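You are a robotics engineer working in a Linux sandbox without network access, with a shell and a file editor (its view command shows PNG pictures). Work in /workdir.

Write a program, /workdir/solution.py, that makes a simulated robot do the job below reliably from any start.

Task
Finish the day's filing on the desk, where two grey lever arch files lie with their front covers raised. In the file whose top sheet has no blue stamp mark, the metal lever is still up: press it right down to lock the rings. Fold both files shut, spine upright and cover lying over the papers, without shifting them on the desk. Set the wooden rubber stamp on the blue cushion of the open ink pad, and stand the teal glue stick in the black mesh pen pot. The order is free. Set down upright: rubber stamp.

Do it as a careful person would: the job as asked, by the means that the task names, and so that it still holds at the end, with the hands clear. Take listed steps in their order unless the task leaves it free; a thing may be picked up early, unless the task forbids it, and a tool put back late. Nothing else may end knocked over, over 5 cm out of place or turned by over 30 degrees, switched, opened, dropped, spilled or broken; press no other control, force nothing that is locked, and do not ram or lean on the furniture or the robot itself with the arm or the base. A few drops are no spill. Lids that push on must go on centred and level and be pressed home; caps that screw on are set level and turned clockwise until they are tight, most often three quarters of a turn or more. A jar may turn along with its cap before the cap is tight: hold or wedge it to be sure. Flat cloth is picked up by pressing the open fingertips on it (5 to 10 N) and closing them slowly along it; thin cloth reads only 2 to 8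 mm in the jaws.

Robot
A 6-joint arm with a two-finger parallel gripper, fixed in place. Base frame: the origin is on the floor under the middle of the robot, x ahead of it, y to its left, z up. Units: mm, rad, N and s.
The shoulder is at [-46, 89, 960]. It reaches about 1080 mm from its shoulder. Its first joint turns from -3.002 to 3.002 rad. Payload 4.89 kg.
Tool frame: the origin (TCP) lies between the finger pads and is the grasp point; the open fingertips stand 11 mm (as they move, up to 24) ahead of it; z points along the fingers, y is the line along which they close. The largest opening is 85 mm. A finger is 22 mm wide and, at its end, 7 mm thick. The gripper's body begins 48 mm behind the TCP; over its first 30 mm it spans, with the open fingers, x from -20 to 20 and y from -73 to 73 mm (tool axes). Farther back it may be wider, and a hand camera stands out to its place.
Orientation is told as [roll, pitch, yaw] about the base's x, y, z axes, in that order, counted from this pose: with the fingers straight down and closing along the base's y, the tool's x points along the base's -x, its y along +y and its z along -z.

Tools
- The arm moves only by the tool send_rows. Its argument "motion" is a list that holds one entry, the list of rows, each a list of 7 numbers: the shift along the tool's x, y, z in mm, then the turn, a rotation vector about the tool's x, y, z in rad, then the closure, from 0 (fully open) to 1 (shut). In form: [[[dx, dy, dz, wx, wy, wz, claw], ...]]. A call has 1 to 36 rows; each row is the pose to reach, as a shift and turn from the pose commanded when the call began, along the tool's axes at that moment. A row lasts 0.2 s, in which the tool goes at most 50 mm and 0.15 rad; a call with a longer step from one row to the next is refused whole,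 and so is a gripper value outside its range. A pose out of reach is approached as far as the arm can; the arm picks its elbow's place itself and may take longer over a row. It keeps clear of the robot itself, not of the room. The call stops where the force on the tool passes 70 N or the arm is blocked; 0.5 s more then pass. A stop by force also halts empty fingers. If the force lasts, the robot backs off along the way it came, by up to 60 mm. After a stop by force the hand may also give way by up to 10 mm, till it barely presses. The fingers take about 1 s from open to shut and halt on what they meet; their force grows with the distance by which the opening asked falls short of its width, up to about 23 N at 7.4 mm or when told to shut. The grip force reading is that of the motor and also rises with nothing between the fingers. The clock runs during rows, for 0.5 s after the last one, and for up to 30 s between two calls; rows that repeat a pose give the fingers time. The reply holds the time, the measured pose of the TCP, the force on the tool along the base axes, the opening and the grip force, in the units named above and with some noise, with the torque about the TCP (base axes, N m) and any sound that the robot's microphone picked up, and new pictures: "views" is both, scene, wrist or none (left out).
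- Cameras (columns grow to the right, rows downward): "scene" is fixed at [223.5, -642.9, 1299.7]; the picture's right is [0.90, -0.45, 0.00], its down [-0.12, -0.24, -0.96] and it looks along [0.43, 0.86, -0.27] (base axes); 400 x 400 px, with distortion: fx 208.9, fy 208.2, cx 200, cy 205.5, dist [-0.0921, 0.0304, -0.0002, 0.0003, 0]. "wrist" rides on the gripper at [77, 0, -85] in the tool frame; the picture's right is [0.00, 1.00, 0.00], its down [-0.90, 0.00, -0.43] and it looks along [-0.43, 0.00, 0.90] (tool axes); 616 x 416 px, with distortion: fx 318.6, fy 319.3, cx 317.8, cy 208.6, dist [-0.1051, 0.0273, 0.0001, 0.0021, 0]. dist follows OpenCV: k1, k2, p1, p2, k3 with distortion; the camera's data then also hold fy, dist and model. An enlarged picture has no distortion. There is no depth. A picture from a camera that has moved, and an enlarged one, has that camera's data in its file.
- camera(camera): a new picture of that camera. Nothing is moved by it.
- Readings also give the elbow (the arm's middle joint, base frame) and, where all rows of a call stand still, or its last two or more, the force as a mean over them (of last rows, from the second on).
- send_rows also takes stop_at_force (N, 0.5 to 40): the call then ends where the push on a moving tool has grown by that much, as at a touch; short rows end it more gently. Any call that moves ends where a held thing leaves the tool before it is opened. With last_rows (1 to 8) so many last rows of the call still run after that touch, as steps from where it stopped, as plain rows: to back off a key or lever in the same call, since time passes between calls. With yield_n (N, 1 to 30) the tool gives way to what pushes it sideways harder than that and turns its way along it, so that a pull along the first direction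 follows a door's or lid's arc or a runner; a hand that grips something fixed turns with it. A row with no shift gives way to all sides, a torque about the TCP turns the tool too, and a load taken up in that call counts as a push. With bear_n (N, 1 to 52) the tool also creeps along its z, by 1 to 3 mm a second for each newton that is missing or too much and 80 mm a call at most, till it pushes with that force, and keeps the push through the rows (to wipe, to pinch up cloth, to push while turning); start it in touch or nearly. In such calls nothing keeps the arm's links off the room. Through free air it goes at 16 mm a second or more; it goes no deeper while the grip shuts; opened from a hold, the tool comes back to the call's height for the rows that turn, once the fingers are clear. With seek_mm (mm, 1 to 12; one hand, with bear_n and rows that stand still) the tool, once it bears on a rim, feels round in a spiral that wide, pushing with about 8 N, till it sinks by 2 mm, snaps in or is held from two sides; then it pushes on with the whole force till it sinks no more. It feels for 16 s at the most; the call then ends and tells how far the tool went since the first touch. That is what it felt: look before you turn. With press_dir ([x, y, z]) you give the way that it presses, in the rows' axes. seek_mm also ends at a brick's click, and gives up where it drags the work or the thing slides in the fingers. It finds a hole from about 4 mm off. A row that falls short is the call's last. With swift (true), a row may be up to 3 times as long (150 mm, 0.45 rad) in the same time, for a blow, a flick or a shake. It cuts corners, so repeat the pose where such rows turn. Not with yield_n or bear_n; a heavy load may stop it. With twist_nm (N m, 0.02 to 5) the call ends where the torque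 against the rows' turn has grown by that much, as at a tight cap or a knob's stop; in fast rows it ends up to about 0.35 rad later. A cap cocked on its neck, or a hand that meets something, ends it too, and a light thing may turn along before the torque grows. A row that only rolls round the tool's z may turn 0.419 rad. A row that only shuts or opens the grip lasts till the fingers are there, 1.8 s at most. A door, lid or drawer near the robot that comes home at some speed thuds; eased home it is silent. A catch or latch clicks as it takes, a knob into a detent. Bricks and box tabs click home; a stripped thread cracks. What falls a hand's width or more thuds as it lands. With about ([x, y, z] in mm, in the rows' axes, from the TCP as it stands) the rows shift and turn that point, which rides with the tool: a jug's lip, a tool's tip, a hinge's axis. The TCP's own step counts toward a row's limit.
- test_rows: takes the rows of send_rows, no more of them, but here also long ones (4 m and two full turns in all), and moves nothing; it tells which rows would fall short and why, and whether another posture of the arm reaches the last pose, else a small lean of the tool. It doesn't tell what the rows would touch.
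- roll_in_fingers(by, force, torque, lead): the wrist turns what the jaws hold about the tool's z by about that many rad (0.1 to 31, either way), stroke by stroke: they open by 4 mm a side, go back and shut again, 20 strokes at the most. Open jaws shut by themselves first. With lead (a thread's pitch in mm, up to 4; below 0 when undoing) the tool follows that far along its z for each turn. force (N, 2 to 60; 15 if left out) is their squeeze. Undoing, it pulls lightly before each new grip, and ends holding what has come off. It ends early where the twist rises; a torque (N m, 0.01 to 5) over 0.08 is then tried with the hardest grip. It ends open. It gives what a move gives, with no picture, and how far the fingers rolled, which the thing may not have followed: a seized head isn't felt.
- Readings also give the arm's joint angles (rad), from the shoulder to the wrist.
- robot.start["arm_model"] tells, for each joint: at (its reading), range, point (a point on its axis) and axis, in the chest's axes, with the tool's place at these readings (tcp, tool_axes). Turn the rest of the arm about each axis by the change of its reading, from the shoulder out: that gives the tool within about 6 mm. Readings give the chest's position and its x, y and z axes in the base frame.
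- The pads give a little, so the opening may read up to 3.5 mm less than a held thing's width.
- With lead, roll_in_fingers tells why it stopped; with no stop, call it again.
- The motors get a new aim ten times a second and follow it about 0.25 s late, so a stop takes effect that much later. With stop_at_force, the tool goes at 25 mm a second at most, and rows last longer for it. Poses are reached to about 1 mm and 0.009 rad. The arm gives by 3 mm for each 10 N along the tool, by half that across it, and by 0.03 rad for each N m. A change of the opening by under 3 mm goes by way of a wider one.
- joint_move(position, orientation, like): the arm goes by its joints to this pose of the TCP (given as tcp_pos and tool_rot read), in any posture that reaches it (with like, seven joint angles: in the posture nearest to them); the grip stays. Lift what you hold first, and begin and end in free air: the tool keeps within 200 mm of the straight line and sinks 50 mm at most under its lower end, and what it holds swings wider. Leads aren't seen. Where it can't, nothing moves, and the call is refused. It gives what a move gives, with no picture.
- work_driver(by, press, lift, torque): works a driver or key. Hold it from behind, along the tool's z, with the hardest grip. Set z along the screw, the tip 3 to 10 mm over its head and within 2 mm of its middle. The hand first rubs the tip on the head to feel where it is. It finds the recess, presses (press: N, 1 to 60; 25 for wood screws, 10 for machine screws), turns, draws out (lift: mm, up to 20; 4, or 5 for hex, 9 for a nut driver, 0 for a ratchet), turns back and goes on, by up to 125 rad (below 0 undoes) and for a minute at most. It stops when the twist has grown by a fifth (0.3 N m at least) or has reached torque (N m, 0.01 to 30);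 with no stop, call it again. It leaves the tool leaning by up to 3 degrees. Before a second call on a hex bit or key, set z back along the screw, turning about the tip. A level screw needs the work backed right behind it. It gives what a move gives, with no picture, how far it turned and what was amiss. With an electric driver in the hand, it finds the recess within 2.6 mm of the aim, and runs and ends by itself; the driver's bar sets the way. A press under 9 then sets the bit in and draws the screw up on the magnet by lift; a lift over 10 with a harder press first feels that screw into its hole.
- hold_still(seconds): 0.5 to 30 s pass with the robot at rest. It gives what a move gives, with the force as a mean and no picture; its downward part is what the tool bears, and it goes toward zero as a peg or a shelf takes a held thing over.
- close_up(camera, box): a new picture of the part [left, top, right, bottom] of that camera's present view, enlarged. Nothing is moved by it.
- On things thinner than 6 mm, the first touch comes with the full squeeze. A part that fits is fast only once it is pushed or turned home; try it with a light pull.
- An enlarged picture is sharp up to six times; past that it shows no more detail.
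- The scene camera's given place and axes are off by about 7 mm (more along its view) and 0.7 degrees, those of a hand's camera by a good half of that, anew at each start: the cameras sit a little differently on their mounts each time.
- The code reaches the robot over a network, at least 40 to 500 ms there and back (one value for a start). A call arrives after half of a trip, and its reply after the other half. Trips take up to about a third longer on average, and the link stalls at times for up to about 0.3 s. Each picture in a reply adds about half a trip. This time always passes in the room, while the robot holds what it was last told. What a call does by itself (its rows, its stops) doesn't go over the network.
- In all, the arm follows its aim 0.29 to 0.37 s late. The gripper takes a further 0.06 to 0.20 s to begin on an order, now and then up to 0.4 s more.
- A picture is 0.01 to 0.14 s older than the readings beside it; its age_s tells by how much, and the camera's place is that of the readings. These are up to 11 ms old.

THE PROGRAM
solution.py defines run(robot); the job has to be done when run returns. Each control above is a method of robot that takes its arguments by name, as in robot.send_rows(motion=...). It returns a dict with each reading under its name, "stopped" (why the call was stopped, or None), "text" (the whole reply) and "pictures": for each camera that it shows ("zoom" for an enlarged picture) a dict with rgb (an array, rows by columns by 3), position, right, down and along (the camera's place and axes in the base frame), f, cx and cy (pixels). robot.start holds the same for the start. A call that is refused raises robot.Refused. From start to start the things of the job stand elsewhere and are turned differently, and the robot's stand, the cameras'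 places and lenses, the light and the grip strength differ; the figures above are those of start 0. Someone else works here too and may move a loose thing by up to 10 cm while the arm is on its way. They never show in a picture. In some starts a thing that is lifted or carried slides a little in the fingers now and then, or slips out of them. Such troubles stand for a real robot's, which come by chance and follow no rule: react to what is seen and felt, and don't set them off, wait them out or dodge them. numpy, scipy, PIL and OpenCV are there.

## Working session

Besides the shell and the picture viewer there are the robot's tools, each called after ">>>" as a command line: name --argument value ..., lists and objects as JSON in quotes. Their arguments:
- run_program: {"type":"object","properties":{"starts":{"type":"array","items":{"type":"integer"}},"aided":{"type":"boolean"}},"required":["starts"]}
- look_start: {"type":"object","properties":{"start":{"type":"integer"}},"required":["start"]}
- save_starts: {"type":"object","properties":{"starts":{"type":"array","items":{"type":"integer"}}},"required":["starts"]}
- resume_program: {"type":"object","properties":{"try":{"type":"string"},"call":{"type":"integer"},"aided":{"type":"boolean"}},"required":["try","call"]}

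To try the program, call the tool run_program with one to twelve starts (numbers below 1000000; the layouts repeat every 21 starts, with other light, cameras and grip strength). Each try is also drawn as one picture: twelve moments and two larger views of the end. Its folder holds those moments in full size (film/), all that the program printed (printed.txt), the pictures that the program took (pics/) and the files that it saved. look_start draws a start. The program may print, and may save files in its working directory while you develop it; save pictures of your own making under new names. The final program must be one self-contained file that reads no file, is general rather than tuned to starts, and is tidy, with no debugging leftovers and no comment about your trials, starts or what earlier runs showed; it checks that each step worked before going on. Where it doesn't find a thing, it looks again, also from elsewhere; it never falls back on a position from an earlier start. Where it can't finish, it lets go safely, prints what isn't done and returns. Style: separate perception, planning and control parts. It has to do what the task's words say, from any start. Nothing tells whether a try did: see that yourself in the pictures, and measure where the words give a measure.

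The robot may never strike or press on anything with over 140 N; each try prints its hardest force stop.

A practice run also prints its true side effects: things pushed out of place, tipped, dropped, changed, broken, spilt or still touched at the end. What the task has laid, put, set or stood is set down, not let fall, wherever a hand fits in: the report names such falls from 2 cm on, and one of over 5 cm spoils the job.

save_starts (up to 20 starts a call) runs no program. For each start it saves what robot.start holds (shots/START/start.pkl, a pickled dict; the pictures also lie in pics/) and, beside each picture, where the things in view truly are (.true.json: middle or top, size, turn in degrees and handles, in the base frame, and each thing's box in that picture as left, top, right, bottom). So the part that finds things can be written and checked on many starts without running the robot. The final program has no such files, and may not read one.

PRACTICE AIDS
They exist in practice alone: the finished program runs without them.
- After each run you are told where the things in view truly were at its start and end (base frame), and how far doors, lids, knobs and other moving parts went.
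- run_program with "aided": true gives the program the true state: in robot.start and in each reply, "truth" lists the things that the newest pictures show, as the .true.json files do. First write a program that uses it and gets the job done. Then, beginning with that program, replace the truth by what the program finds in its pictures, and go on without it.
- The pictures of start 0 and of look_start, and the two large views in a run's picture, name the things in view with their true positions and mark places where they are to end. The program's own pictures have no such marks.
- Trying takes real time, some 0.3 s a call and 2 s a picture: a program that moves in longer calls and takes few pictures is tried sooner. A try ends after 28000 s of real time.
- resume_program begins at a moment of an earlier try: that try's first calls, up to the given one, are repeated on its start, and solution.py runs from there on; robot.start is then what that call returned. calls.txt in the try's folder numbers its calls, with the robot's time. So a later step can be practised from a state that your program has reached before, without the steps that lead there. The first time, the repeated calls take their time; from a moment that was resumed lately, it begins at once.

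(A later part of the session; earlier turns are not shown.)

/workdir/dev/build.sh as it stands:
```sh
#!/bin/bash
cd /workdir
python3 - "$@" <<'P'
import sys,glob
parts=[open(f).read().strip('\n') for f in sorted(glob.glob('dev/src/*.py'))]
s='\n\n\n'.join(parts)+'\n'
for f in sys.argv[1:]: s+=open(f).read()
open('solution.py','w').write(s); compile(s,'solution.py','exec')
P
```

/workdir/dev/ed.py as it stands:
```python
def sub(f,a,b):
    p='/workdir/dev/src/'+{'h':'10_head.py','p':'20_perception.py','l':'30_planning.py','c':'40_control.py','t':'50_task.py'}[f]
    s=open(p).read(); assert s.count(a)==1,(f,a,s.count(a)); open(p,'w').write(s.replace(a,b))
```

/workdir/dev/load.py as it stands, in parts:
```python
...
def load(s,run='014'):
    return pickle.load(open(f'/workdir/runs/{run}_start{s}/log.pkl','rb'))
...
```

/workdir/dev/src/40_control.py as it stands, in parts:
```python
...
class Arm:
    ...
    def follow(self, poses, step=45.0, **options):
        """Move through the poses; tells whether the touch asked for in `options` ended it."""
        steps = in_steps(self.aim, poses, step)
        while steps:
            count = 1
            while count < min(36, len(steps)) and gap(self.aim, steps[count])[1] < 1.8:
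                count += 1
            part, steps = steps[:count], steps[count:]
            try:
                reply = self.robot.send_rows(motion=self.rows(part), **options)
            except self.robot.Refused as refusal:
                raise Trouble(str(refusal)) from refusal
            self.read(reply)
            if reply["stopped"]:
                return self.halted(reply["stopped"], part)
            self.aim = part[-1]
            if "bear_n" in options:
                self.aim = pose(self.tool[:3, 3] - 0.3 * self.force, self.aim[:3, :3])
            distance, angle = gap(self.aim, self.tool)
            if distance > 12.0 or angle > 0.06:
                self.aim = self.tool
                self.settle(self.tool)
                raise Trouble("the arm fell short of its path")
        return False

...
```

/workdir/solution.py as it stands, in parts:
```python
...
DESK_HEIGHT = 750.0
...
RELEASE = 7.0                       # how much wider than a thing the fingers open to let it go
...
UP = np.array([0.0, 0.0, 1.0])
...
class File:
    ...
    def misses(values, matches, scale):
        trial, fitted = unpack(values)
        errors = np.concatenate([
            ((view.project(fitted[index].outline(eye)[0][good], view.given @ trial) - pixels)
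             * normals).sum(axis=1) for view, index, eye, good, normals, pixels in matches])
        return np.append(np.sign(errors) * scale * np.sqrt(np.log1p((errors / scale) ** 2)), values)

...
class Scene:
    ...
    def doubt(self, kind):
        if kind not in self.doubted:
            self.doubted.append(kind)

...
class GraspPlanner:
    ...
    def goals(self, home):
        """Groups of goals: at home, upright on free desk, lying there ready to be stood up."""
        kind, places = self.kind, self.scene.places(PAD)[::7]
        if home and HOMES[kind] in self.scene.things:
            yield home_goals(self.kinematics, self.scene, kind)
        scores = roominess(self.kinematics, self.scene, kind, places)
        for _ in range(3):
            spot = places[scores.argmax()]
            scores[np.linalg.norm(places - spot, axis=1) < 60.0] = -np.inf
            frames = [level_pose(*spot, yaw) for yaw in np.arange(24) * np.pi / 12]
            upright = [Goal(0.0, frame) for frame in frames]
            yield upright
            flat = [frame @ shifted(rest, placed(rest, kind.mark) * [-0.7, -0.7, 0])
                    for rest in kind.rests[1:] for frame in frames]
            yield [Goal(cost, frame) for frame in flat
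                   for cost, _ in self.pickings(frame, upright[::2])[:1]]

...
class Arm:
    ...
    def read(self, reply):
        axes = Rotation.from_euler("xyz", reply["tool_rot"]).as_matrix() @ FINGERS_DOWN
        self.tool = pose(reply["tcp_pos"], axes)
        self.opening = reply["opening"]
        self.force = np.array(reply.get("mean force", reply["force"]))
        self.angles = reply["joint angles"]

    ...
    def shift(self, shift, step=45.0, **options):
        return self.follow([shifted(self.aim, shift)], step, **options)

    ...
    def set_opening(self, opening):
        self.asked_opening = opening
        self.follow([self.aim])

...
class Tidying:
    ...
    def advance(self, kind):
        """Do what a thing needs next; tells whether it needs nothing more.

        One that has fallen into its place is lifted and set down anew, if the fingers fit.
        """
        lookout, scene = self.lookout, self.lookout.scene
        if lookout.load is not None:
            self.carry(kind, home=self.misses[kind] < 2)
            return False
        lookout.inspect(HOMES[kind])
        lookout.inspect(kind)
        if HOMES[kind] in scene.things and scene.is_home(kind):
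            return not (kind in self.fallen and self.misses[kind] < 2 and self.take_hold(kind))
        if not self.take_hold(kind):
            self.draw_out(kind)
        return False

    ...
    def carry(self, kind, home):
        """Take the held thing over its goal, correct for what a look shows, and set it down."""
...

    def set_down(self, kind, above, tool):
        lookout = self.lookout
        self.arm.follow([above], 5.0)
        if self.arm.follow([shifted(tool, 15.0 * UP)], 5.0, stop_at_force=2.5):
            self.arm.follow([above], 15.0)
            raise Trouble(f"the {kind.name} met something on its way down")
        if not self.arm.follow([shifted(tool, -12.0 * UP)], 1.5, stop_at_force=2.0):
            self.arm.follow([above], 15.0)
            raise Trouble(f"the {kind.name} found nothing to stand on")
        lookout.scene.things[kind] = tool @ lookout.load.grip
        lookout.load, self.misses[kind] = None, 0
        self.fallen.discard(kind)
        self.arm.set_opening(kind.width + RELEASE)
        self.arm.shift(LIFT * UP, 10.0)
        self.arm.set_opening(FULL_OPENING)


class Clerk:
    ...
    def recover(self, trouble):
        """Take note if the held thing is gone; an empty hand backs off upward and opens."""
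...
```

>>> run_program --starts '[75,76,81]' --aided true

```text
start 75: the program ran to its end; ended at 230 s after 135 calls; force stops 0; side effects: none; picture: runs/028_start75/film.png
truly, at the start (base frame, mm): voucher file spine middle [674.0, -164.0, 751.0], turned to 0.0 degrees (shut 90.0, open 0.0); bill file spine middle [674.0, 513.0, 751.0], turned to 0.0 degrees (shut 90.0, open 0.0); rubber stamp middle [619.0, -37.0, 789.0], turned -34.0 degrees; ink pad top [1006.0, 67.0, 764.0], turned 147.0 degrees; glue stick middle [605.0, -105.0, 798.0], turned 153.0 degrees; pen pot middle [561.0, 87.0, 799.0], turned -82.0 degrees; bill file cover middle [670.0, 503.0, 888.0], turned to 108.0 degrees (shut 101.0, open 0.0); stamped bill middle [663.0, 331.0, 753.0], its own corners [[523.0, 439.0, 753.0], [515.0, 235.0, 753.0], [797.0, 231.0, 753.0], [811.0, 428.0, 753.0]], 100% lying open; filed bill middle [665.0, 341.0, 753.0], its own corners [[524.0, 439.0, 753.0], [517.0, 233.0, 753.0], [805.0, 223.0, 753.0], [812.0, 429.0, 753.0]], 100% lying open; bill file middle [670.0, 337.0, 776.0], turned -90.0 degrees; bill file lever middle [639.0, 438.0, 768.0], turned to -0.0 degrees (shut 0.0, open 68.0); bill file arches middle [670.0, 453.0, 787.0], turned to -0.0 degrees (shut 0.0, open 25.0)
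truly, at the end (base frame, mm): voucher file spine middle [676.0, -200.0, 786.0], turned to 93.1 degrees (shut 90.0, open 0.0); bill file spine middle [677.0, 476.0, 787.0], turned to 91.1 degrees (shut 90.0, open 0.0); rubber stamp middle [619.0, -37.0, 789.0], turned -34.0 degrees; ink pad top [1006.0, 67.0, 764.0], turned 147.0 degrees; glue stick middle [605.0, -105.0, 798.0], turned 153.0 degrees; pen pot middle [561.0, 87.0, 799.0], turned -82.0 degrees; bill file cover middle [674.0, 335.0, 789.0], turned to 101.7 degrees (shut 101.0, open 0.0); bill file arches middle [674.0, 452.0, 787.0], turned to -0.0 degrees (shut 0.0, open 25.0); stamped bill middle [666.0, 329.0, 753.0], its own corners [[526.0, 438.0, 753.0], [517.0, 234.0, 753.0], [799.0, 229.0, 753.0], [814.0, 426.0, 753.0]], 100% lying open; bill file middle [674.0, 335.0, 776.0], turned -90.0 degrees
truly, parts that move: voucher file spine turns from 90 (shut) to 0 (open) degrees: 0 at the start, 0 to 93.3 on the way, 93.1 at the end; bill file spine turns from 90 (shut) to 0 (open) degrees: 0 at the start, 0 to 91.1 on the way, 91.1 at the end; bill file cover turns from 101 (shut) to 0 (open) degrees: 108 at the start, 101.7 to 108 on the way, 101.7 at the end; bill file lever turns from 0 (shut) to 68 (open) degrees: -0 at the start, -0 to -0 on the way, -0 at the end; bill file arches turns from 0 (shut) to 25 (open) degrees: -0 at the start, -0 to -0 on the way, -0 at the end; voucher file cover turns from 101 (shut) to 0 (open) degrees: 108 at the start, 100.1 to 108 on the way, 100.4 at the end; voucher file lever turns from 0 (shut) to 68 (open) degrees: 68 at the start, -0 to 68 on the way, -0 at the end; voucher file arches turns from 0 (shut) to 25 (open) degrees: 24 at the start, -0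 to 24 on the way, -0 at the end

start 76: the program ran to its end; ended at 227 s after 132 calls; force stops 0; side effects: none; picture: runs/028_start76/film.png
truly, at the start (base frame, mm): voucher file spine middle [557.0, 537.0, 751.0], turned to 0.0 degrees (shut 90.0, open 0.0); bill file spine middle [135.0, 959.0, 751.0], turned to 0.0 degrees (shut 90.0, open 0.0); rubber stamp middle [422.0, 583.0, 789.0], turned 38.0 degrees; ink pad top [513.0, 624.0, 764.0], turned -45.0 degrees; glue stick middle [378.0, 706.0, 798.0], turned 157.0 degrees; pen pot middle [455.0, 733.0, 799.0], turned -45.0 degrees; voucher file cover middle [561.0, 528.0, 887.0], turned to 108.0 degrees (shut 101.0, open 0.0)
truly, at the end (base frame, mm): voucher file spine middle [585.0, 514.0, 787.0], turned to 91.0 degrees (shut 90.0, open 0.0); bill file spine middle [163.0, 934.0, 787.0], turned to 90.7 degrees (shut 90.0, open 0.0); rubber stamp middle [422.0, 583.0, 789.0], turned 38.0 degrees; ink pad top [513.0, 624.0, 764.0], turned -45.0 degrees; glue stick middle [378.0, 706.0, 798.0], turned 157.0 degrees; pen pot middle [455.0, 733.0, 799.0], turned -45.0 degrees; bill file cover middle [260.0, 832.0, 789.0], turned to 102.1 degrees (shut 101.0, open 0.0); bill file arches middle [178.0, 914.0, 787.0], turned to -0.0 degrees (shut 0.0, open 25.0); bill file middle [260.0, 832.0, 776.0], turned -45.0 degrees
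truly, parts that move: voucher file spine turns from 90 (shut) to 0 (open) degrees: 0 at the start, 0 to 91 on the way, 91 at the end; bill file spine turns from 90 (shut) to 0 (open) degrees: 0 at the start, 0 to 90.8 on the way, 90.7 at the end; voucher file cover turns from 101 (shut) to 0 (open) degrees: 108 at the start, 102.5 to 108 on the way, 102.5 at the end; voucher file lever turns from 0 (shut) to 68 (open) degrees: 68 at the start, -0 to 68 on the way, -0 at the end; voucher file arches turns from 0 (shut) to 25 (open) degrees: 24 at the start, -0 to 24 on the way, -0 at the end; bill file cover turns from 101 (shut) to 0 (open) degrees: 108 at the start, 101.8 to 108 on the way, 102.1 at the end; bill file arches turns from 0 (shut) to 25 (open) degrees: -0 at the start, -0 to -0 on the way, -0 at the end; bill file lever turns from 0 (shut) to 68 (open) degrees: -0 at the start, -0 to -0 on the way, -0 at the end

start 81: the program ran to its end; ended at 259 s after 132 calls; force stops 0; side effects: none; picture: runs/028_start81/film.png
truly, at the start (base frame, mm): voucher file spine middle [467.0, -557.0, 751.0], turned to 0.0 degrees (shut 90.0, open 0.0); bill file spine middle [933.0, -90.0, 751.0], turned to 0.0 degrees (shut 90.0, open 0.0); rubber stamp middle [537.0, -386.0, 789.0], turned 97.0 degrees; ink pad top [848.0, -557.0, 764.0], turned 139.0 degrees; glue stick middle [471.0, -474.0, 798.0], turned -174.0 degrees; pen pot middle [707.0, -410.0, 799.0], turned -135.0 degrees
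truly, at the end (base frame, mm): voucher file spine middle [443.0, -583.0, 787.0], turned to 91.0 degrees (shut 90.0, open 0.0); bill file spine middle [908.0, -117.0, 787.0], turned to 90.9 degrees (shut 90.0, open 0.0); rubber stamp middle [537.0, -386.0, 789.0], turned 97.0 degrees; ink pad top [848.0, -557.0, 764.0], turned 139.0 degrees; glue stick middle [471.0, -474.0, 798.0], turned -174.0 degrees; pen pot middle [707.0, -410.0, 799.0], turned -135.0 degrees; bill file cover middle [806.0, -214.0, 789.0], turned to 101.9 degrees (shut 101.0, open 0.0); bill file arches middle [888.0, -131.0, 787.0], turned to -0.0 degrees (shut 0.0, open 25.0); bill file middle [806.0, -214.0, 776.0], turned -135.0 degrees
truly, parts that move: voucher file spine turns from 90 (shut) to 0 (open) degrees: 0 at the start, 0 to 91 on the way, 91 at the end; bill file spine turns from 90 (shut) to 0 (open) degrees: 0 at the start, 0 to 91.2 on the way, 90.9 at the end; voucher file lever turns from 0 (shut) to 68 (open) degrees: 68 at the start, -0 to 68 on the way, -0 at the end; bill file cover turns from 101 (shut) to 0 (open) degrees: 108 at the start, 101.6 to 108 on the way, 101.9 at the end; bill file arches turns from 0 (shut) to 25 (open) degrees: -0 at the start, -0 to -0 on the way, -0 at the end; bill file lever turns from 0 (shut) to 68 (open) degrees: -0 at the start, -0 to -0 on the way, -0 at the end; voucher file cover turns from 101 (shut) to 0 (open) degrees: 108 at the start, 102 to 108 on the way, 102.5 at the end; voucher file arches turns from 0 (shut) to 25 (open) degrees: 24 at the start, -0 to 24 on the way, -0 at the end
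```

```bash
cd /workdir; grep -hE "FILE|heard|TROUBLE|height" runs/028_start*/trace.txt | sed -E "s/ +/ /g; s/send_rows //" | cut -c1-60 | paste - - -
```

```text
[45 62s] FILE voucher -2.0 1.0 spine 0.0	[70 110s] FILE voucher 1.0 1.0 spine 63.0	[79 128s] height 72.4
[84 134s] FILE voucher 2.0 1.0 spine 70.3	[86 139s] FILE voucher 2.0 0.0 spine 84.9	[95 154s] height 42.6
[107 182s] FILE bill 2.0 0.0 spine 61.7	[108 184s] FILE bill 3.0 0.0 spine 70.1	[116 200s] height 71.9
[122 210s] FILE bill 3.0 -2.0 spine 82.6	[128 218s] FILE bill 4.0 -2.0 spine 82.7	[132 227s] height 43.5
[45 63s] FILE voucher 1.4 1.4 spine 0.0	[70 111s] FILE voucher 2.8 0.0 spine 62.1	[79 129s] height 71.8
[92 150s] height 40.9	[104 178s] FILE bill 2.1 0.7 spine 61.6	[105 180s] FILE bill 2.8 0.0 spine 70.1
[113 196s] height 71.5	[119 206s] FILE bill 2.1 -0.7 spine 83.2	[129 223s] height 42.4
[70 129s] FILE voucher 1.4 0.0 spine 61.8	[79 149s] height 72.4	[85 160s] FILE voucher 2.1 -0.7 spine 88.6
[86 162s] FILE voucher 1.4 0.0 spine 91.0	[92 173s] height 41.4	[104 204s] FILE bill 0.7 -0.7 spine 61.0
[113 224s] height 71.6	[119 235s] FILE bill 1.4 -1.4 spine 82.6	[129 255s] height 42.9
```

```bash
cd /workdir/dev; python3 - <<'E'
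from ed import sub
sub('t','''        lookout.scene.things[kind] = tool @ lookout.load.grip
        lookout.load, self.misses[kind] = None, 0
        self.fallen.discard(kind)
        self.arm.set_opening(kind.width + RELEASE)
''','''        self.release(tool)

    def park(self):
        self.carry(self.lookout.held, home=False)

    def lower_and_release(self):
        """Let the held thing down by touch on to whatever lies below it."""
        self.arm.shift((DESK_HEIGHT - self.arm.aim[2, 3]) * UP, 5.0, stop_at_force=2.0)
        self.lookout.scene.doubt(self.lookout.held)
        self.release(self.arm.tool)

    def release(self, tool):
        lookout, kind = self.lookout, self.lookout.held
        lookout.scene.things[kind] = tool @ lookout.load.grip
        lookout.load, self.misses[kind] = None, 0
        self.fallen.discard(kind)
        self.arm.set_opening(kind.width + RELEASE)
''')
sub('t','''    def set_down(self, kind, above, tool):
        lookout = self.lookout
''','''    def set_down(self, kind, above, tool):
''')
sub('t','''        for _ in range(3):
            if self.lookout.load is not None:
                try:
                    self.tidying.carry(self.lookout.held, home=False)
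                except Trouble as trouble:
                    self.recover(trouble)
        return False
''','''        for let_go in (self.tidying.park, self.tidying.park, self.tidying.lower_and_release):
            if self.lookout.load is not None:
                try:
                    let_go()
                except Trouble as trouble:
                    self.recover(trouble)
        return False
''')
sub('t','''            self.carry(kind, home=self.misses[kind] < 2)
''','''            self.carry(lookout.held, home=self.misses[kind] < 2)
''')
E
cd ..; dev/build.sh; awk 'length>100{print FILENAME": "FNR}' solution.py; wc -l solution.py; python3 - <<'E'
import ast,re,collections
s=open('/workdir/solution.py').read(); t=ast.parse(s)
words=collections.Counter(re.findall(r'[A-Za-z_]\w*',s))
for n in ast.walk(t):
    if isinstance(n,(ast.FunctionDef,ast.ClassDef)) and words[n.name]<2 and not n.name.startswith('__'): print('unused',n.name)
    if isinstance(n,ast.FunctionDef):
        st={x.id for x in ast.walk(n) if isinstance(x,ast.Name) and isinstance(x.ctx,ast.Store)}|{a.arg for a in n.args.args}
        ld={x.id for x in ast.walk(n) if isinstance(x,ast.Name) and isinstance(x.ctx,ast.Load)}
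        if st-ld-{'_','self'}: print(n.name,'unused local',st-ld-{'_','self'})
for n in t.body:
    if isinstance(n,ast.Assign) and words[n.targets[0].id]<2: print('unused const',n.targets[0].id)
    if isinstance(n,(ast.Import,ast.ImportFrom)):
        for a in n.names:
            if words[(a.asname or a.name)]<2: print('unused import',a.name)
import builtins
g={};exec(s,g)
for n in ast.walk(t):
    if isinstance(n,ast.FunctionDef): pass
import symtable
def chk(tb):
    for sy in tb.get_symbols():
        if sy.is_global() and sy.is_referenced() and sy.get_name() not in g and not hasattr(builtins,sy.get_name()): print('undefined',sy.get_name(),tb.get_name())
    for c in tb.get_children(): chk(c)
chk(symtable.symtable(s,'s','exec'))
E
grep -nE "truth|open\(|print\(|start [0-9]|trial|debug" solution.py | head; sed -n '/^class Tidying/,$p' solution.py
```

```text
solution.py: 1696
1890 solution.py
unused run
438:        trial, fitted = unpack(values)
440:            ((view.project(fitted[index].outline(eye)[0][good], view.given @ trial) - pixels)
604:        values = minimize(lambda trial: 0.003 * trial @ trial - counts(trial)[0] / size, values,
1890:        print("Not done:", line)
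class Tidying:
    """Picks small things up and sets them down."""

    def __init__(self, arm, lookout):
        self.arm, self.lookout = arm, lookout
        self.misses = dict.fromkeys(HOMES, 0)   # grasps or landings in a row that went amiss
        self.fallen = set()                     # kinds that have slipped and not been set down since

    def put_away(self, kind):
        """Bring a thing to its place, by way of a free spot on the desk if need be."""
        try:
            if any(self.advance(kind) for _ in range(8)):
                return
        except Trouble as trouble:
            self.misses[kind] = 0 if isinstance(trouble, Slipped) else self.misses[kind] + 1
            raise
        raise Trouble(f"the {kind.name} did not get to its place")

    def advance(self, kind):
        """Do what a thing needs next; tells whether it needs nothing more.

        One that has fallen into its place is lifted and set down anew, if the fingers fit.
        """
        lookout, scene = self.lookout, self.lookout.scene
        if lookout.load is not None:
            self.carry(lookout.held, home=self.misses[kind] < 2)
            return False
        lookout.inspect(HOMES[kind])
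        lookout.inspect(kind)
        if HOMES[kind] in scene.things and scene.is_home(kind):
            return not (kind in self.fallen and self.misses[kind] < 2 and self.take_hold(kind))
        if not self.take_hold(kind):
            self.draw_out(kind)
        return False

    def take_hold(self, kind):
        """Try to pick a thing up; False if the fingers cannot close on it where it is."""
        scene = self.lookout.scene
        if self.misses[kind] > 1 and scene.things[kind][2, 2] < 0.9:
            return False
        for spare in SPARES:
            plans = GraspPlanner(self.arm.kinematics, scene, kind, spare).pick_plans()
            if plans:
                self.pick_up(kind, plans, kind.width + spare)
                return True
        return False

    def draw_out(self, kind):
        """Draw a lying thing out of a corner where the fingers cannot close on it."""
        arm, lookout = self.arm, self.lookout
        self.misses[kind] = 0
        arm.set_opening(0.0)
        _, start, end = arm.travel(lookout.space(), drag_plans(arm.kinematics, lookout.scene, kind))
        stroke = (end - start)[:3, 3]
        lookout.scene.doubt(kind)
        if arm.follow([start], 3.0, stop_at_force=2.0):
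            arm.drag(18.0 * unit(stroke), 4.0)
        else:
            arm.shift(stroke, 4.0, stop_at_force=4.0)
        arm.follow([shifted(arm.aim, LIFT * UP - 10.0 * unit(stroke))], 15.0)

    def pick_up(self, kind, plans, opening):
        """Grasp a thing and lift it, unless a last look shows that something has been moved."""
        lookout, scene = self.lookout, self.lookout.scene
        planned = placed(scene.things[kind], kind.hold * UP)
        self.arm.set_opening(opening)
        plan = self.arm.travel(lookout.space(), plans)
        for stage in range(2):
            lookout.watch()
            if scene.doubted:
                self.arm.follow(plan[:1], 15.0)
                return
            offset = placed(scene.things[kind], kind.hold * UP) - planned
            path = [shifted(tool, offset) for tool in plan[stage:]]
            if self.arm.follow(path, 5.0, stop_at_force=2.5):
                scene.doubt(kind)
                raise Trouble(f"the fingers met something at the {kind.name}")
        self.arm.set_opening(0.0)
        if not kind.width - 6.0 < self.arm.opening < kind.width + 3.0:
            self.arm.set_opening(opening)
            scene.doubt(kind)
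            raise Trouble(f"the {kind.name} is not between the fingers")
        lookout.load = Load(kind, inverse(self.arm.tool) @ scene.things[kind])
        self.misses[kind] = 0
        lookout.watch()
        self.arm.shift(HOVER * UP, 6.0)

    def carry(self, kind, home):
        """Take the held thing over its goal, correct for what a look shows, and set it down."""
        arm, lookout = self.arm, self.lookout
        for looks in range(6):
            lookout.find_things()
            plans = GraspPlanner(arm.kinematics, lookout.scene, kind).place_plans(
                arm.angles[6], lookout.load.grip, home)
            arrived = [plan for plan in plans if np.less(gap(plan[0], arm.aim), (6, 0.06)).all()]
            if looks and arrived:
                return self.set_down(kind, *arrived[0])
            arm.travel(lookout.space(), plans, 25.0)
            lookout.watch()
        raise Trouble(f"the {kind.name} could not be brought over its place")

    def set_down(self, kind, above, tool):
        self.arm.follow([above], 5.0)
        if self.arm.follow([shifted(tool, 15.0 * UP)], 5.0, stop_at_force=2.5):
            self.arm.follow([above], 15.0)
            raise Trouble(f"the {kind.name} met something on its way down")
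        if not self.arm.follow([shifted(tool, -12.0 * UP)], 1.5, stop_at_force=2.0):
            self.arm.follow([above], 15.0)
            raise Trouble(f"the {kind.name} found nothing to stand on")
        self.release(tool)

    def park(self):
        self.carry(self.lookout.held, home=False)

    def lower_and_release(self):
        """Let the held thing down by touch on to whatever lies below it."""
        self.arm.shift((DESK_HEIGHT - self.arm.aim[2, 3]) * UP, 5.0, stop_at_force=2.0)
        self.lookout.scene.doubt(self.lookout.held)
        self.release(self.arm.tool)

    def release(self, tool):
        lookout, kind = self.lookout, self.lookout.held
        lookout.scene.things[kind] = tool @ lookout.load.grip
        lookout.load, self.misses[kind] = None, 0
        self.fallen.discard(kind)
        self.arm.set_opening(kind.width + RELEASE)
        self.arm.shift(LIFT * UP, 10.0)
        self.arm.set_opening(FULL_OPENING)


class Clerk:
    """Takes the steps in turn, each with a few attempts, and notes what stays undone."""

    def __init__(self, robot):
        self.arm = Arm(robot)
        self.lookout = Lookout(self.arm)
        self.files = FileWork(self.arm, self.lookout)
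        self.tidying = Tidying(self.arm, self.lookout)
        self.undone = []

    def attempt(self, wording, tries, step, *arguments):
        """Try a step till it works; tells whether it did. It ends with the hand empty."""
        for _ in range(tries):
            try:
                step(*arguments)
                return True
            except Trouble as trouble:
                reason = trouble
                self.recover(trouble)
        self.undone.append(f"{wording} ({reason})")
        for let_go in (self.tidying.park, self.tidying.park, self.tidying.lower_and_release):
            if self.lookout.load is not None:
                try:
                    let_go()
                except Trouble as trouble:
                    self.recover(trouble)
        return False

    def recover(self, trouble):
        """Take note if the held thing is gone; an empty hand backs off upward and opens."""
        lookout, load = self.lookout, self.lookout.load
        if load and (isinstance(trouble, Slipped) or self.arm.opening < load.kind.width - 6):
            lookout.load = None
            lookout.scene.things[load.kind] = self.arm.tool @ load.grip
            lookout.scene.doubt(load.kind)
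            self.tidying.fallen.add(load.kind)
        if lookout.load is None:
            with contextlib.suppress(Trouble):
                space = Space(self.arm.kinematics, [], FULL_OPENING)
                self.arm.follow([space.raised(self.arm.aim, self.arm.aim[2, 3] + LIFT)], 15.0)
                self.arm.set_opening(FULL_OPENING)

    def work(self):
        """Do the job, and go over it once more: a step that finds its work done only looks."""
        try:
            unmarked = self.lookout.survey()
        except Trouble as trouble:
            self.undone.append(f"the whole job ({trouble})")
            return
        scene, locked = self.lookout.scene, False
        for _ in range(2):
            self.undone, scene.lost = [], []
            locked = locked or self.attempt("pressing the lever down", 3,
                                            self.files.lock_lever, unmarked)
            for file, side in zip(scene.files, ("right", "left")):
                if locked or file is not unmarked:
                    self.attempt(f"folding the {side} file", 3, self.files.fold, file)
                else:
                    self.undone.append(f"folding the {side} file (its lever is not down)")
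            for kind, home in HOMES.items():
                self.attempt(f"putting the {kind.name} to the {home.name}", 6,
                             self.tidying.put_away, kind)
        with contextlib.suppress(Trouble):
            self.lookout.stand_back()


def run(robot):
    clerk = Clerk(robot)
    clerk.work()
    for line in clerk.undone:
        print("Not done:", line)
```

```bash
cd /workdir/dev; python3 - <<'E'
from ed import sub
sub('t','''# kinds that have slipped and not been set down since''','''# kinds that slipped and were not set down since''')
sub('t','''"""Draw a lying thing out of a corner''','''"""Draw a thing out of a corner''')
sub('l','''draw a lying thing toward more room''','''draw a thing toward more room''')
E
cd ..; dev/build.sh; awk 'length>100{print FILENAME": "FNR}' solution.py; md5sum solution.py; cp solution.py dev/clean_v1.py
```

```text
a05c4690743f8996c15cbfbeec5aa96a  solution.py
```

>>> run_program --starts '[101,102,103,104,105,106,107,108,109,110]'

```text
start 101: the program ran to its end; ended at 394 s after 245 calls; force stops 0; side effects: none; picture: runs/029_start101/film.png
truly, at the start (base frame, mm): voucher file lever middle [376.0, -643.0, 814.0], turned to 68.0 degrees (shut 0.0, open 68.0); voucher file spine middle [431.0, -592.0, 751.0], turned to 0.0 degrees (shut 90.0, open 0.0); bill file spine middle [938.0, -85.0, 751.0], turned to 0.0 degrees (shut 90.0, open 0.0); rubber stamp middle [503.0, -438.0, 789.0], turned -116.0 degrees; ink pad top [621.0, -548.0, 764.0], turned 27.0 degrees; glue stick middle [552.0, -345.0, 798.0], turned 65.0 degrees; pen pot middle [702.0, -647.0, 799.0], turned 84.0 degrees; voucher file cover middle [422.0, -596.0, 887.0], turned to 108.0 degrees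 (shut 101.0, open 0.0); voucher file arches middle [396.0, -622.0, 789.0], turned to 24.0 degrees (shut 0.0, open 25.0); voucher file middle [304.0, -714.0, 776.0], turned -135.0 degrees; cash voucher middle [305.0, -712.0, 753.0], its own corners [[267.0, -540.0, 753.0], [119.0, -689.0, 753.0], [330.0, -898.0, 753.0], [478.0, -749.0, 753.0]], 100% lying open; cash voucher middle [308.0, -713.0, 753.0], its own corners [[273.0, -541.0, 753.0], [122.0, -687.0, 753.0], [329.0, -900.0, 753.0], [480.0, -754.0, 753.0]], 100% lying open; cash voucher middle [308.0, -718.0, 754.0], its own corners [[273.0, -545.0, 753.0], [123.0, -692.0, 753.0], [330.0, -905.0, 753.0], [481.0, -758.0, 753.0]], 100% lying open; ink pad middle [605.0, -516.0, 758.0], turned 27.0 degrees
truly, at the end (base frame, mm): voucher file spine middle [407.0, -620.0, 787.0], turned to 91.0 degrees (shut 90.0, open 0.0); bill file spine middle [915.0, -113.0, 787.0], turned to 90.5 degrees (shut 90.0, open 0.0); rubber stamp middle [621.0, -548.0, 803.0], turned -154.0 degrees; ink pad top [621.0, -548.0, 764.0], turned 27.0 degrees; glue stick middle [702.0, -647.0, 802.0], turned 65.0 degrees; pen pot middle [702.0, -647.0, 799.0], turned 84.0 degrees; ink pad middle [605.0, -516.0, 758.0], turned 27.0 degrees; voucher file arches middle [387.0, -634.0, 787.0], turned to -0.0 degrees (shut 0.0, open 25.0)
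truly, parts that move: voucher file lever turns from 0 (shut) to 68 (open) degrees: 68 at the start, -0 to 68 on the way, -0 at the end; voucher file spine turns from 90 (shut) to 0 (open) degrees: 0 at the start, 0 to 91 on the way, 91 at the end; bill file spine turns from 90 (shut) to 0 (open) degrees: 0 at the start, 0 to 90.5 on the way, 90.5 at the end; voucher file cover turns from 101 (shut) to 0 (open) degrees: 108 at the start, 101.8 to 108 on the way, 102.5 at the end; voucher file arches turns from 0 (shut) to 25 (open) degrees: 24 at the start, -0 to 24 on the way, -0 at the end; bill file cover turns from 101 (shut) to 0 (open) degrees: 108 at the start, 101.9 to 108 on the way, 102.3 at the end; bill file arches turns from 0 (shut) to 25 (open) degrees: -0 at the start, -0 to -0 on the way, -0 at the end; bill file lever turns from 0 (shut) to 68 (open) degrees: -0 at the start, -0 to -0 on the way, -0 at the end

start 102: the program ran to its end; ended at 415 s after 253 calls; force stops 0; side effects: none; picture: runs/029_start102/film.png
truly, at the start (base frame, mm): voucher file spine middle [467.0, -557.0, 751.0], turned to 0.0 degrees (shut 90.0, open 0.0); bill file spine middle [933.0, -90.0, 751.0], turned to 0.0 degrees (shut 90.0, open 0.0); rubber stamp middle [537.0, -386.0, 789.0], turned 97.0 degrees; ink pad top [848.0, -557.0, 764.0], turned 139.0 degrees; glue stick middle [471.0, -474.0, 798.0], turned -174.0 degrees; pen pot middle [707.0, -410.0, 799.0], turned -135.0 degrees; voucher file cover middle [458.0, -561.0, 887.0], turned to 108.0 degrees (shut 101.0, open 0.0)
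truly, at the end (base frame, mm): voucher file spine middle [442.0, -584.0, 787.0], turned to 91.5 degrees (shut 90.0, open 0.0); bill file spine middle [909.0, -117.0, 787.0], turned to 90.6 degrees (shut 90.0, open 0.0); rubber stamp middle [846.0, -558.0, 803.0], turned 136.0 degrees; ink pad top [848.0, -557.0, 764.0], turned 139.0 degrees; glue stick middle [708.0, -409.0, 802.0], turned -160.0 degrees; pen pot middle [707.0, -410.0, 799.0], turned -135.0 degrees; bill file cover middle [807.0, -213.0, 789.0], turned to 102.1 degrees (shut 101.0, open 0.0); ink pad middle [824.0, -584.0, 758.0], turned 139.0 degrees; bill file middle [806.0, -214.0, 776.0], turned -135.0 degrees
truly, parts that move: voucher file spine turns from 90 (shut) to 0 (open) degrees: 0 at the start, 0 to 91.9 on the way, 91.5 at the end; bill file spine turns from 90 (shut) to 0 (open) degrees: 0 at the start, 0 to 90.7 on the way, 90.6 at the end; voucher file cover turns from 101 (shut) to 0 (open) degrees: 108 at the start, 101.6 to 108 on the way, 102 at the end; voucher file lever turns from 0 (shut) to 68 (open) degrees: 68 at the start, -0 to 68 on the way, -0 at the end; bill file cover turns from 101 (shut) to 0 (open) degrees: 108 at the start, 101.6 to 108 on the way, 102.1 at the end; bill file arches turns from 0 (shut) to 25 (open) degrees: -0 at the start, -0 to -0 on the way, -0 at the end; bill file lever turns from 0 (shut) to 68 (open) degrees: -0 at the start, -0 to -0 on the way, -0 at the end; voucher file arches turns from 0 (shut) to 25 (open) degrees: 24 at the start, -0 to 24 on the way, -0 at the end

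start 103: the program ran to its end; ended at 471 s after 272 calls; force stops 0; side effects: none; picture: runs/029_start103/film.png
truly, at the start (base frame, mm): voucher file spine middle [628.0, 467.0, 751.0], turned to 0.0 degrees (shut 90.0, open 0.0); bill file spine middle [126.0, 968.0, 751.0], turned to 0.0 degrees (shut 90.0, open 0.0); rubber stamp middle [386.0, 536.0, 789.0], turned 119.0 degrees; ink pad top [589.0, 604.0, 764.0], turned 46.0 degrees; glue stick middle [448.0, 484.0, 798.0], turned -50.0 degrees; pen pot middle [636.0, 819.0, 799.0], turned 92.0 degrees
truly, at the end (base frame, mm): voucher file spine middle [655.0, 443.0, 787.0], turned to 91.0 degrees (shut 90.0, open 0.0); bill file spine middle [153.0, 943.0, 787.0], turned to 92.2 degrees (shut 90.0, open 0.0); rubber stamp middle [589.0, 604.0, 803.0], turned 44.0 degrees; ink pad top [589.0, 604.0, 764.0], turned 46.0 degrees; glue stick middle [637.0, 814.0, 802.0], turned 51.0 degrees; pen pot middle [636.0, 819.0, 799.0], turned 92.0 degrees; ink pad middle [563.0, 629.0, 758.0], turned 46.0 degrees
truly, parts that move: voucher file spine turns from 90 (shut) to 0 (open) degrees: 0 at the start, 0 to 91 on the way, 91 at the end; bill file spine turns from 90 (shut) to 0 (open) degrees: 0 at the start, 0 to 92.3 on the way, 92.2 at the end; voucher file lever turns from 0 (shut) to 68 (open) degrees: 68 at the start, -0 to 68 on the way, -0 at the end; bill file cover turns from 101 (shut) to 0 (open) degrees: 108 at the start, 100.5 to 108 on the way, 100.5 at the end; bill file arches turns from 0 (shut) to 25 (open) degrees: -0 at the start, -0 to -0 on the way, -0 at the end; bill file lever turns from 0 (shut) to 68 (open) degrees: -0 at the start, -0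 to -0 on the way, -0 at the end; voucher file cover turns from 101 (shut) to 0 (open) degrees: 108 at the start, 102.2 to 108 on the way, 102.5 at the end; voucher file arches turns from 0 (shut) to 25 (open) degrees: 24 at the start, -0 to 24 on the way, -0 at the end

start 104: the program ran to its end; ended at 401 s after 241 calls; force stops 0; side effects: none; picture: runs/029_start104/film.png
truly, at the start (base frame, mm): voucher file spine middle [537.0, -628.0, 751.0], turned to 0.0 degrees (shut 90.0, open 0.0); bill file spine middle [1021.0, -144.0, 751.0], turned to 0.0 degrees (shut 90.0, open 0.0); rubber stamp middle [577.0, -421.0, 789.0], turned -58.0 degrees; ink pad top [739.0, -669.0, 764.0], turned 57.0 degrees; glue stick middle [547.0, -511.0, 798.0], turned 124.0 degrees; pen pot middle [676.0, -342.0, 799.0], turned -45.0 degrees; voucher file cover middle [528.0, -632.0, 887.0], turned to 108.0 degrees (shut 101.0, open 0.0)
truly, at the end (base frame, mm): voucher file spine middle [512.0, -654.0, 787.0], turned to 91.0 degrees (shut 90.0, open 0.0); bill file spine middle [996.0, -171.0, 787.0], turned to 91.4 degrees (shut 90.0, open 0.0); rubber stamp middle [741.0, -670.0, 803.0], turned -123.0 degrees; ink pad top [739.0, -669.0, 764.0], turned 57.0 degrees; glue stick middle [677.0, -342.0, 802.0], turned 139.0 degrees; pen pot middle [676.0, -342.0, 799.0], turned -45.0 degrees; bill file cover middle [894.0, -269.0, 789.0], turned to 101.4 degrees (shut 101.0, open 0.0)
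truly, parts that move: voucher file spine turns from 90 (shut) to 0 (open) degrees: 0 at the start, 0 to 91 on the way, 91 at the end; bill file spine turns from 90 (shut) to 0 (open) degrees: 0 at the start, 0 to 91.6 on the way, 91.4 at the end; voucher file cover turns from 101 (shut) to 0 (open) degrees: 108 at the start, 102.5 to 108 on the way, 102.5 at the end; voucher file lever turns from 0 (shut) to 68 (open) degrees: 68 at the start, -0 to 68 on the way, -0 at the end; bill file cover turns from 101 (shut) to 0 (open) degrees: 108 at the start, 101.2 to 108 on the way, 101.4 at the end; bill file arches turns from 0 (shut) to 25 (open) degrees: -0 at the start, -0 to -0 on the way, -0 at the end; bill file lever turns from 0 (shut) to 68 (open) degrees: -0 at the start, -0 to -0 on the way, -0 at the end; voucher file arches turns from 0 (shut) to 25 (open) degrees: 24 at the start, -0 to 24 on the way, -0 at the end

start 105: the program ran to its end; ended at 418 s after 252 calls; force stops 0; side effects: none; picture: runs/029_start105/film.png
truly, at the start (base frame, mm): voucher file spine middle [875.0, 219.0, 751.0], turned to 0.0 degrees (shut 90.0, open 0.0); bill file spine middle [400.0, 694.0, 751.0], turned to 0.0 degrees (shut 90.0, open 0.0); rubber stamp middle [643.0, 272.0, 789.0], turned 122.0 degrees; ink pad top [728.0, 321.0, 764.0], turned -132.0 degrees; glue stick middle [709.0, 504.0, 798.0], turned 142.0 degrees; pen pot middle [905.0, 479.0, 799.0], turned 31.0 degrees; voucher file cover middle [879.0, 210.0, 887.0], turned to 108.0 degrees (shut 101.0, open 0.0); ink pad middle [755.0, 297.0, 758.0], turned -132.0 degrees; voucher file arches middle [905.0, 184.0, 789.0], turned to 24.0 degrees (shut 0.0, open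 25.0)
truly, at the end (base frame, mm): voucher file spine middle [902.0, 194.0, 787.0], turned to 91.0 degrees (shut 90.0, open 0.0); bill file spine middle [428.0, 669.0, 787.0], turned to 92.5 degrees (shut 90.0, open 0.0); rubber stamp middle [728.0, 325.0, 803.0], turned 48.0 degrees; ink pad top [728.0, 321.0, 764.0], turned -132.0 degrees; glue stick middle [905.0, 481.0, 802.0], turned 127.0 degrees; pen pot middle [905.0, 479.0, 799.0], turned 31.0 degrees; ink pad middle [755.0, 297.0, 758.0], turned -132.0 degrees
truly, parts that move: voucher file spine turns from 90 (shut) to 0 (open) degrees: 0 at the start, 0 to 93.1 on the way, 91 at the end; bill file spine turns from 90 (shut) to 0 (open) degrees: 0 at the start, 0 to 92.8 on the way, 92.5 at the end; voucher file cover turns from 101 (shut) to 0 (open) degrees: 108 at the start, 100.4 to 108 on the way, 102.5 at the end; voucher file arches turns from 0 (shut) to 25 (open) degrees: 24 at the start, -0 to 24 on the way, -0 at the end; bill file cover turns from 101 (shut) to 0 (open) degrees: 108 at the start, 100 to 108 on the way, 100.3 at the end; bill file arches turns from 0 (shut) to 25 (open) degrees: -0 at the start, -0 to -0 on the way, -0 at the end; bill file lever turns from 0 (shut) to 68 (open) degrees: -0 at the start, -0 to -0 on the way, -0 at the end; voucher file lever turns from 0 (shut) to 68 (open) degrees: 68 at the start, -0 to 68 on the way, -0 at the end

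start 106: the program ran to its end; ended at 394 s after 251 calls; force stops 0; side effects: none; picture: runs/029_start106/film.png
truly, at the start (base frame, mm): voucher file lever middle [446.0, -643.0, 814.0], turned to 68.0 degrees (shut 0.0, open 68.0); voucher file spine middle [502.0, -592.0, 751.0], turned to 0.0 degrees (shut 90.0, open 0.0); bill file spine middle [1011.0, -83.0, 751.0], turned to 0.0 degrees (shut 90.0, open 0.0); rubber stamp middle [543.0, -433.0, 789.0], turned 78.0 degrees; ink pad top [794.0, -453.0, 764.0], turned 110.0 degrees; glue stick middle [653.0, -317.0, 798.0], turned 161.0 degrees; pen pot middle [904.0, -621.0, 799.0], turned -87.0 degrees; voucher file cover middle [493.0, -596.0, 887.0], turned to 108.0 degrees (shut 101.0, open 0.0)
truly, at the end (base frame, mm): voucher file spine middle [477.0, -620.0, 786.0], turned to 92.9 degrees (shut 90.0, open 0.0); bill file spine middle [988.0, -111.0, 787.0], turned to 90.5 degrees (shut 90.0, open 0.0); rubber stamp middle [795.0, -453.0, 803.0], turned 111.0 degrees; ink pad top [794.0, -453.0, 764.0], turned 110.0 degrees; glue stick middle [894.0, -619.0, 802.0], turned 167.0 degrees; pen pot middle [903.0, -621.0, 799.0], turned -87.0 degrees; ink pad middle [760.0, -465.0, 758.0], turned 110.0 degrees
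truly, parts that move: voucher file lever turns from 0 (shut) to 68 (open) degrees: 68 at the start, -0 to 68 on the way, -0 at the end; voucher file spine turns from 90 (shut) to 0 (open) degrees: 0 at the start, 0 to 93.6 on the way, 92.9 at the end; bill file spine turns from 90 (shut) to 0 (open) degrees: 0 at the start, 0 to 90.5 on the way, 90.5 at the end; voucher file cover turns from 101 (shut) to 0 (open) degrees: 108 at the start, 99.9 to 108 on the way, 100.6 at the end; bill file cover turns from 101 (shut) to 0 (open) degrees: 108 at the start, 101.8 to 108 on the way, 102.3 at the end; bill file arches turns from 0 (shut) to 25 (open) degrees: -0 at the start, -0 to -0 on the way, -0 at the end; bill file lever turns from 0 (shut) to 68 (open) degrees: -0 at the start, -0 to -0 on the way, -0 at the end; voucher file arches turns from 0 (shut) to 25 (open) degrees: 24 at the start, -0 to 24 on the way, -0 at the end

start 107: the program ran to its end; ended at 408 s after 244 calls; force stops 0; side effects: none; picture: runs/029_start107/film.png
truly, at the start (base frame, mm): voucher file lever middle [771.0, -189.0, 814.0], turned to 68.0 degrees (shut 0.0, open 68.0); voucher file spine middle [774.0, -114.0, 751.0], turned to 0.0 degrees (shut 90.0, open 0.0); bill file spine middle [774.0, 559.0, 751.0], turned to 0.0 degrees (shut 90.0, open 0.0); rubber stamp middle [692.0, 17.0, 789.0], turned 178.0 degrees; ink pad top [845.0, 10.0, 764.0], turned -64.0 degrees; glue stick middle [656.0, -36.0, 798.0], turned -165.0 degrees; pen pot middle [1046.0, 250.0, 799.0], turned 174.0 degrees; voucher file cover middle [770.0, -123.0, 887.0], turned to 108.0 degrees (shut 101.0, open 0.0)
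truly, at the end (base frame, mm): voucher file spine middle [776.0, -152.0, 787.0], turned to 92.8 degrees (shut 90.0, open 0.0); bill file spine middle [775.0, 522.0, 787.0], turned to 91.7 degrees (shut 90.0, open 0.0); rubber stamp middle [848.0, 11.0, 803.0], turned 116.0 degrees; ink pad top [845.0, 10.0, 764.0], turned -64.0 degrees; glue stick middle [1046.0, 250.0, 802.0], turned -150.0 degrees; pen pot middle [1046.0, 250.0, 799.0], turned 174.0 degrees; bill file cover middle [771.0, 381.0, 789.0], turned to 101.1 degrees (shut 101.0, open 0.0); ink pad middle [878.0, 26.0, 758.0], turned -64.0 degrees
truly, parts that move: voucher file lever turns from 0 (shut) to 68 (open) degrees: 68 at the start, -0 to 68 on the way, -0 at the end; voucher file spine turns from 90 (shut) to 0 (open) degrees: 0 at the start, 0 to 92.8 on the way, 92.8 at the end; bill file spine turns from 90 (shut) to 0 (open) degrees: 0 at the start, 0 to 91.8 on the way, 91.7 at the end; voucher file cover turns from 101 (shut) to 0 (open) degrees: 108 at the start, 100.7 to 108 on the way, 100.7 at the end; voucher file arches turns from 0 (shut) to 25 (open) degrees: 24 at the start, -0 to 24 on the way, -0 at the end; bill file cover turns from 101 (shut) to 0 (open) degrees: 108 at the start, 101 to 108 on the way, 101.1 at the end; bill file lever turns from 0 (shut) to 68 (open) degrees: -0 at the start, -0 to -0 on the way, -0 at the end; bill file arches turns from 0 (shut) to 25 (open) degrees: -0 at the start, -0 to -0 on the way, -0 at the end

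start 108: the program ran to its end; ended at 410 s after 242 calls; force stops 0; side effects: none; picture: runs/029_start108/film.png
truly, at the start (base frame, mm): voucher file spine middle [628.0, 467.0, 751.0], turned to 0.0 degrees (shut 90.0, open 0.0); bill file spine middle [140.0, 954.0, 751.0], turned to 0.0 degrees (shut 90.0, open 0.0); rubber stamp middle [440.0, 515.0, 789.0], turned -152.0 degrees; ink pad top [609.0, 644.0, 764.0], turned -31.0 degrees; glue stick middle [407.0, 564.0, 798.0], turned 94.0 degrees; pen pot middle [584.0, 837.0, 799.0], turned -71.0 degrees
truly, at the end (base frame, mm): voucher file spine middle [653.0, 442.0, 787.0], turned to 91.0 degrees (shut 90.0, open 0.0); bill file spine middle [168.0, 928.0, 787.0], turned to 92.6 degrees (shut 90.0, open 0.0); rubber stamp middle [609.0, 643.0, 803.0], turned 149.0 degrees; ink pad top [609.0, 644.0, 764.0], turned -31.0 degrees; glue stick middle [585.0, 837.0, 802.0], turned 94.0 degrees; pen pot middle [584.0, 837.0, 799.0], turned -71.0 degrees; ink pad middle [628.0, 674.0, 758.0], turned -31.0 degrees; bill file cover middle [266.0, 825.0, 789.0], turned to 100.2 degrees (shut 101.0, open 0.0)
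truly, parts that move: voucher file spine turns from 90 (shut) to 0 (open) degrees: 0 at the start, 0 to 91 on the way, 91 at the end; bill file spine turns from 90 (shut) to 0 (open) degrees: 0 at the start, 0 to 92.8 on the way, 92.6 at the end; voucher file lever turns from 0 (shut) to 68 (open) degrees: 68 at the start, -0 to 68 on the way, -0 at the end; voucher file cover turns from 101 (shut) to 0 (open) degrees: 108 at the start, 102.2 to 108 on the way, 102.5 at the end; voucher file arches turns from 0 (shut) to 25 (open) degrees: 24 at the start, -0 to 24 on the way, -0 at the end; bill file cover turns from 101 (shut) to 0 (open) degrees: 108 at the start, 100 to 108 on the way, 100.2 at the end; bill file arches turns from 0 (shut) to 25 (open) degrees: -0 at the start, -0 to -0 on the way, -0 at the end; bill file lever turns from 0 (shut) to 68 (open) degrees: -0 at the start, -0 to -0 on the way, -0 at the end

start 109: the program ran to its end; ended at 359 s after 241 calls; force stops 0; side effects: none; picture: runs/029_start109/film.png
truly, at the start (base frame, mm): voucher file lever middle [771.0, -189.0, 814.0], turned to 68.0 degrees (shut 0.0, open 68.0); voucher file spine middle [774.0, -114.0, 751.0], turned to 0.0 degrees (shut 90.0, open 0.0); bill file spine middle [774.0, 601.0, 751.0], turned to 0.0 degrees (shut 90.0, open 0.0); rubber stamp middle [687.0, 16.0, 789.0], turned 88.0 degrees; ink pad top [843.0, 38.0, 764.0], turned 99.0 degrees; glue stick middle [666.0, 210.0, 798.0], turned -172.0 degrees; pen pot middle [1039.0, 85.0, 799.0], turned -61.0 degrees; voucher file cover middle [770.0, -123.0, 887.0], turned to 108.0 degrees (shut 101.0, open 0.0)
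truly, at the end (base frame, mm): voucher file spine middle [775.0, -151.0, 787.0], turned to 91.0 degrees (shut 90.0, open 0.0); bill file spine middle [775.0, 564.0, 787.0], turned to 90.5 degrees (shut 90.0, open 0.0); rubber stamp middle [843.0, 38.0, 803.0], turned 99.0 degrees; ink pad top [843.0, 38.0, 764.0], turned 99.0 degrees; glue stick middle [1042.0, 86.0, 802.0], turned 173.0 degrees; pen pot middle [1039.0, 85.0, 799.0], turned -61.0 degrees; ink pad middle [807.0, 33.0, 758.0], turned 99.0 degrees
truly, parts that move: voucher file lever turns from 0 (shut) to 68 (open) degrees: 68 at the start, -0 to 68 on the way, -0 at the end; voucher file spine turns from 90 (shut) to 0 (open) degrees: 0 at the start, 0 to 91 on the way, 91 at the end; bill file spine turns from 90 (shut) to 0 (open) degrees: 0 at the start, 0 to 90.7 on the way, 90.5 at the end; voucher file cover turns from 101 (shut) to 0 (open) degrees: 108 at the start, 102.1 to 108 on the way, 102.5 at the end; bill file cover turns from 101 (shut) to 0 (open) degrees: 108 at the start, 101.9 to 108 on the way, 102.3 at the end; bill file arches turns from 0 (shut) to 25 (open) degrees: -0 at the start, -0 to -0 on the way, -0 at the end; bill file lever turns from 0 (shut) to 68 (open) degrees: -0 at the start, -0 to -0 on the way, -0 at the end; voucher file arches turns from 0 (shut) to 25 (open) degrees: 24 at the start, -0 to 24 on the way, -0 at the end

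start 110: the program ran to its end; ended at 387 s after 244 calls; force stops 0; side effects: none; picture: runs/029_start110/film.png
truly, at the start (base frame, mm): voucher file spine middle [431.0, -663.0, 751.0], turned to 0.0 degrees (shut 90.0, open 0.0); bill file spine middle [924.0, -170.0, 751.0], turned to 0.0 degrees (shut 90.0, open 0.0); rubber stamp middle [518.0, -413.0, 789.0], turned -21.0 degrees; ink pad top [713.0, -723.0, 764.0], turned -54.0 degrees; glue stick middle [588.0, -373.0, 798.0], turned -78.0 degrees; pen pot middle [569.0, -558.0, 799.0], turned 115.0 degrees; voucher file cover middle [422.0, -667.0, 887.0], turned to 108.0 degrees (shut 101.0, open 0.0)
truly, at the end (base frame, mm): voucher file spine middle [406.0, -690.0, 787.0], turned to 92.0 degrees (shut 90.0, open 0.0); bill file spine middle [900.0, -197.0, 787.0], turned to 90.5 degrees (shut 90.0, open 0.0); rubber stamp middle [714.0, -724.0, 803.0], turned -54.0 degrees; ink pad top [713.0, -723.0, 764.0], turned -54.0 degrees; glue stick middle [570.0, -558.0, 802.0], turned -93.0 degrees; pen pot middle [569.0, -558.0, 799.0], turned 115.0 degrees; voucher file arches middle [386.0, -704.0, 787.0], turned to -0.0 degrees (shut 0.0, open 25.0)
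truly, parts that move: voucher file spine turns from 90 (shut) to 0 (open) degrees: 0 at the start, 0 to 92.4 on the way, 92 at the end; bill file spine turns from 90 (shut) to 0 (open) degrees: 0 at the start, 0 to 90.5 on the way, 90.5 at the end; voucher file cover turns from 101 (shut) to 0 (open) degrees: 108 at the start, 101.1 to 108 on the way, 101.5 at the end; bill file cover turns from 101 (shut) to 0 (open) degrees: 108 at the start, 102 to 108 on the way, 102.3 at the end; bill file arches turns from 0 (shut) to 25 (open) degrees: -0 at the start, -0 to -0 on the way, -0 at the end; bill file lever turns from 0 (shut) to 68 (open) degrees: -0 at the start, -0 to -0 on the way, -0 at the end; voucher file arches turns from 0 (shut) to 25 (open) degrees: 24 at the start, -0 to 24 on the way, -0 at the end; voucher file lever turns from 0 (shut) to 68 (open) degrees: 68 at the start, -0 to 68 on the way, -0 at the end
```

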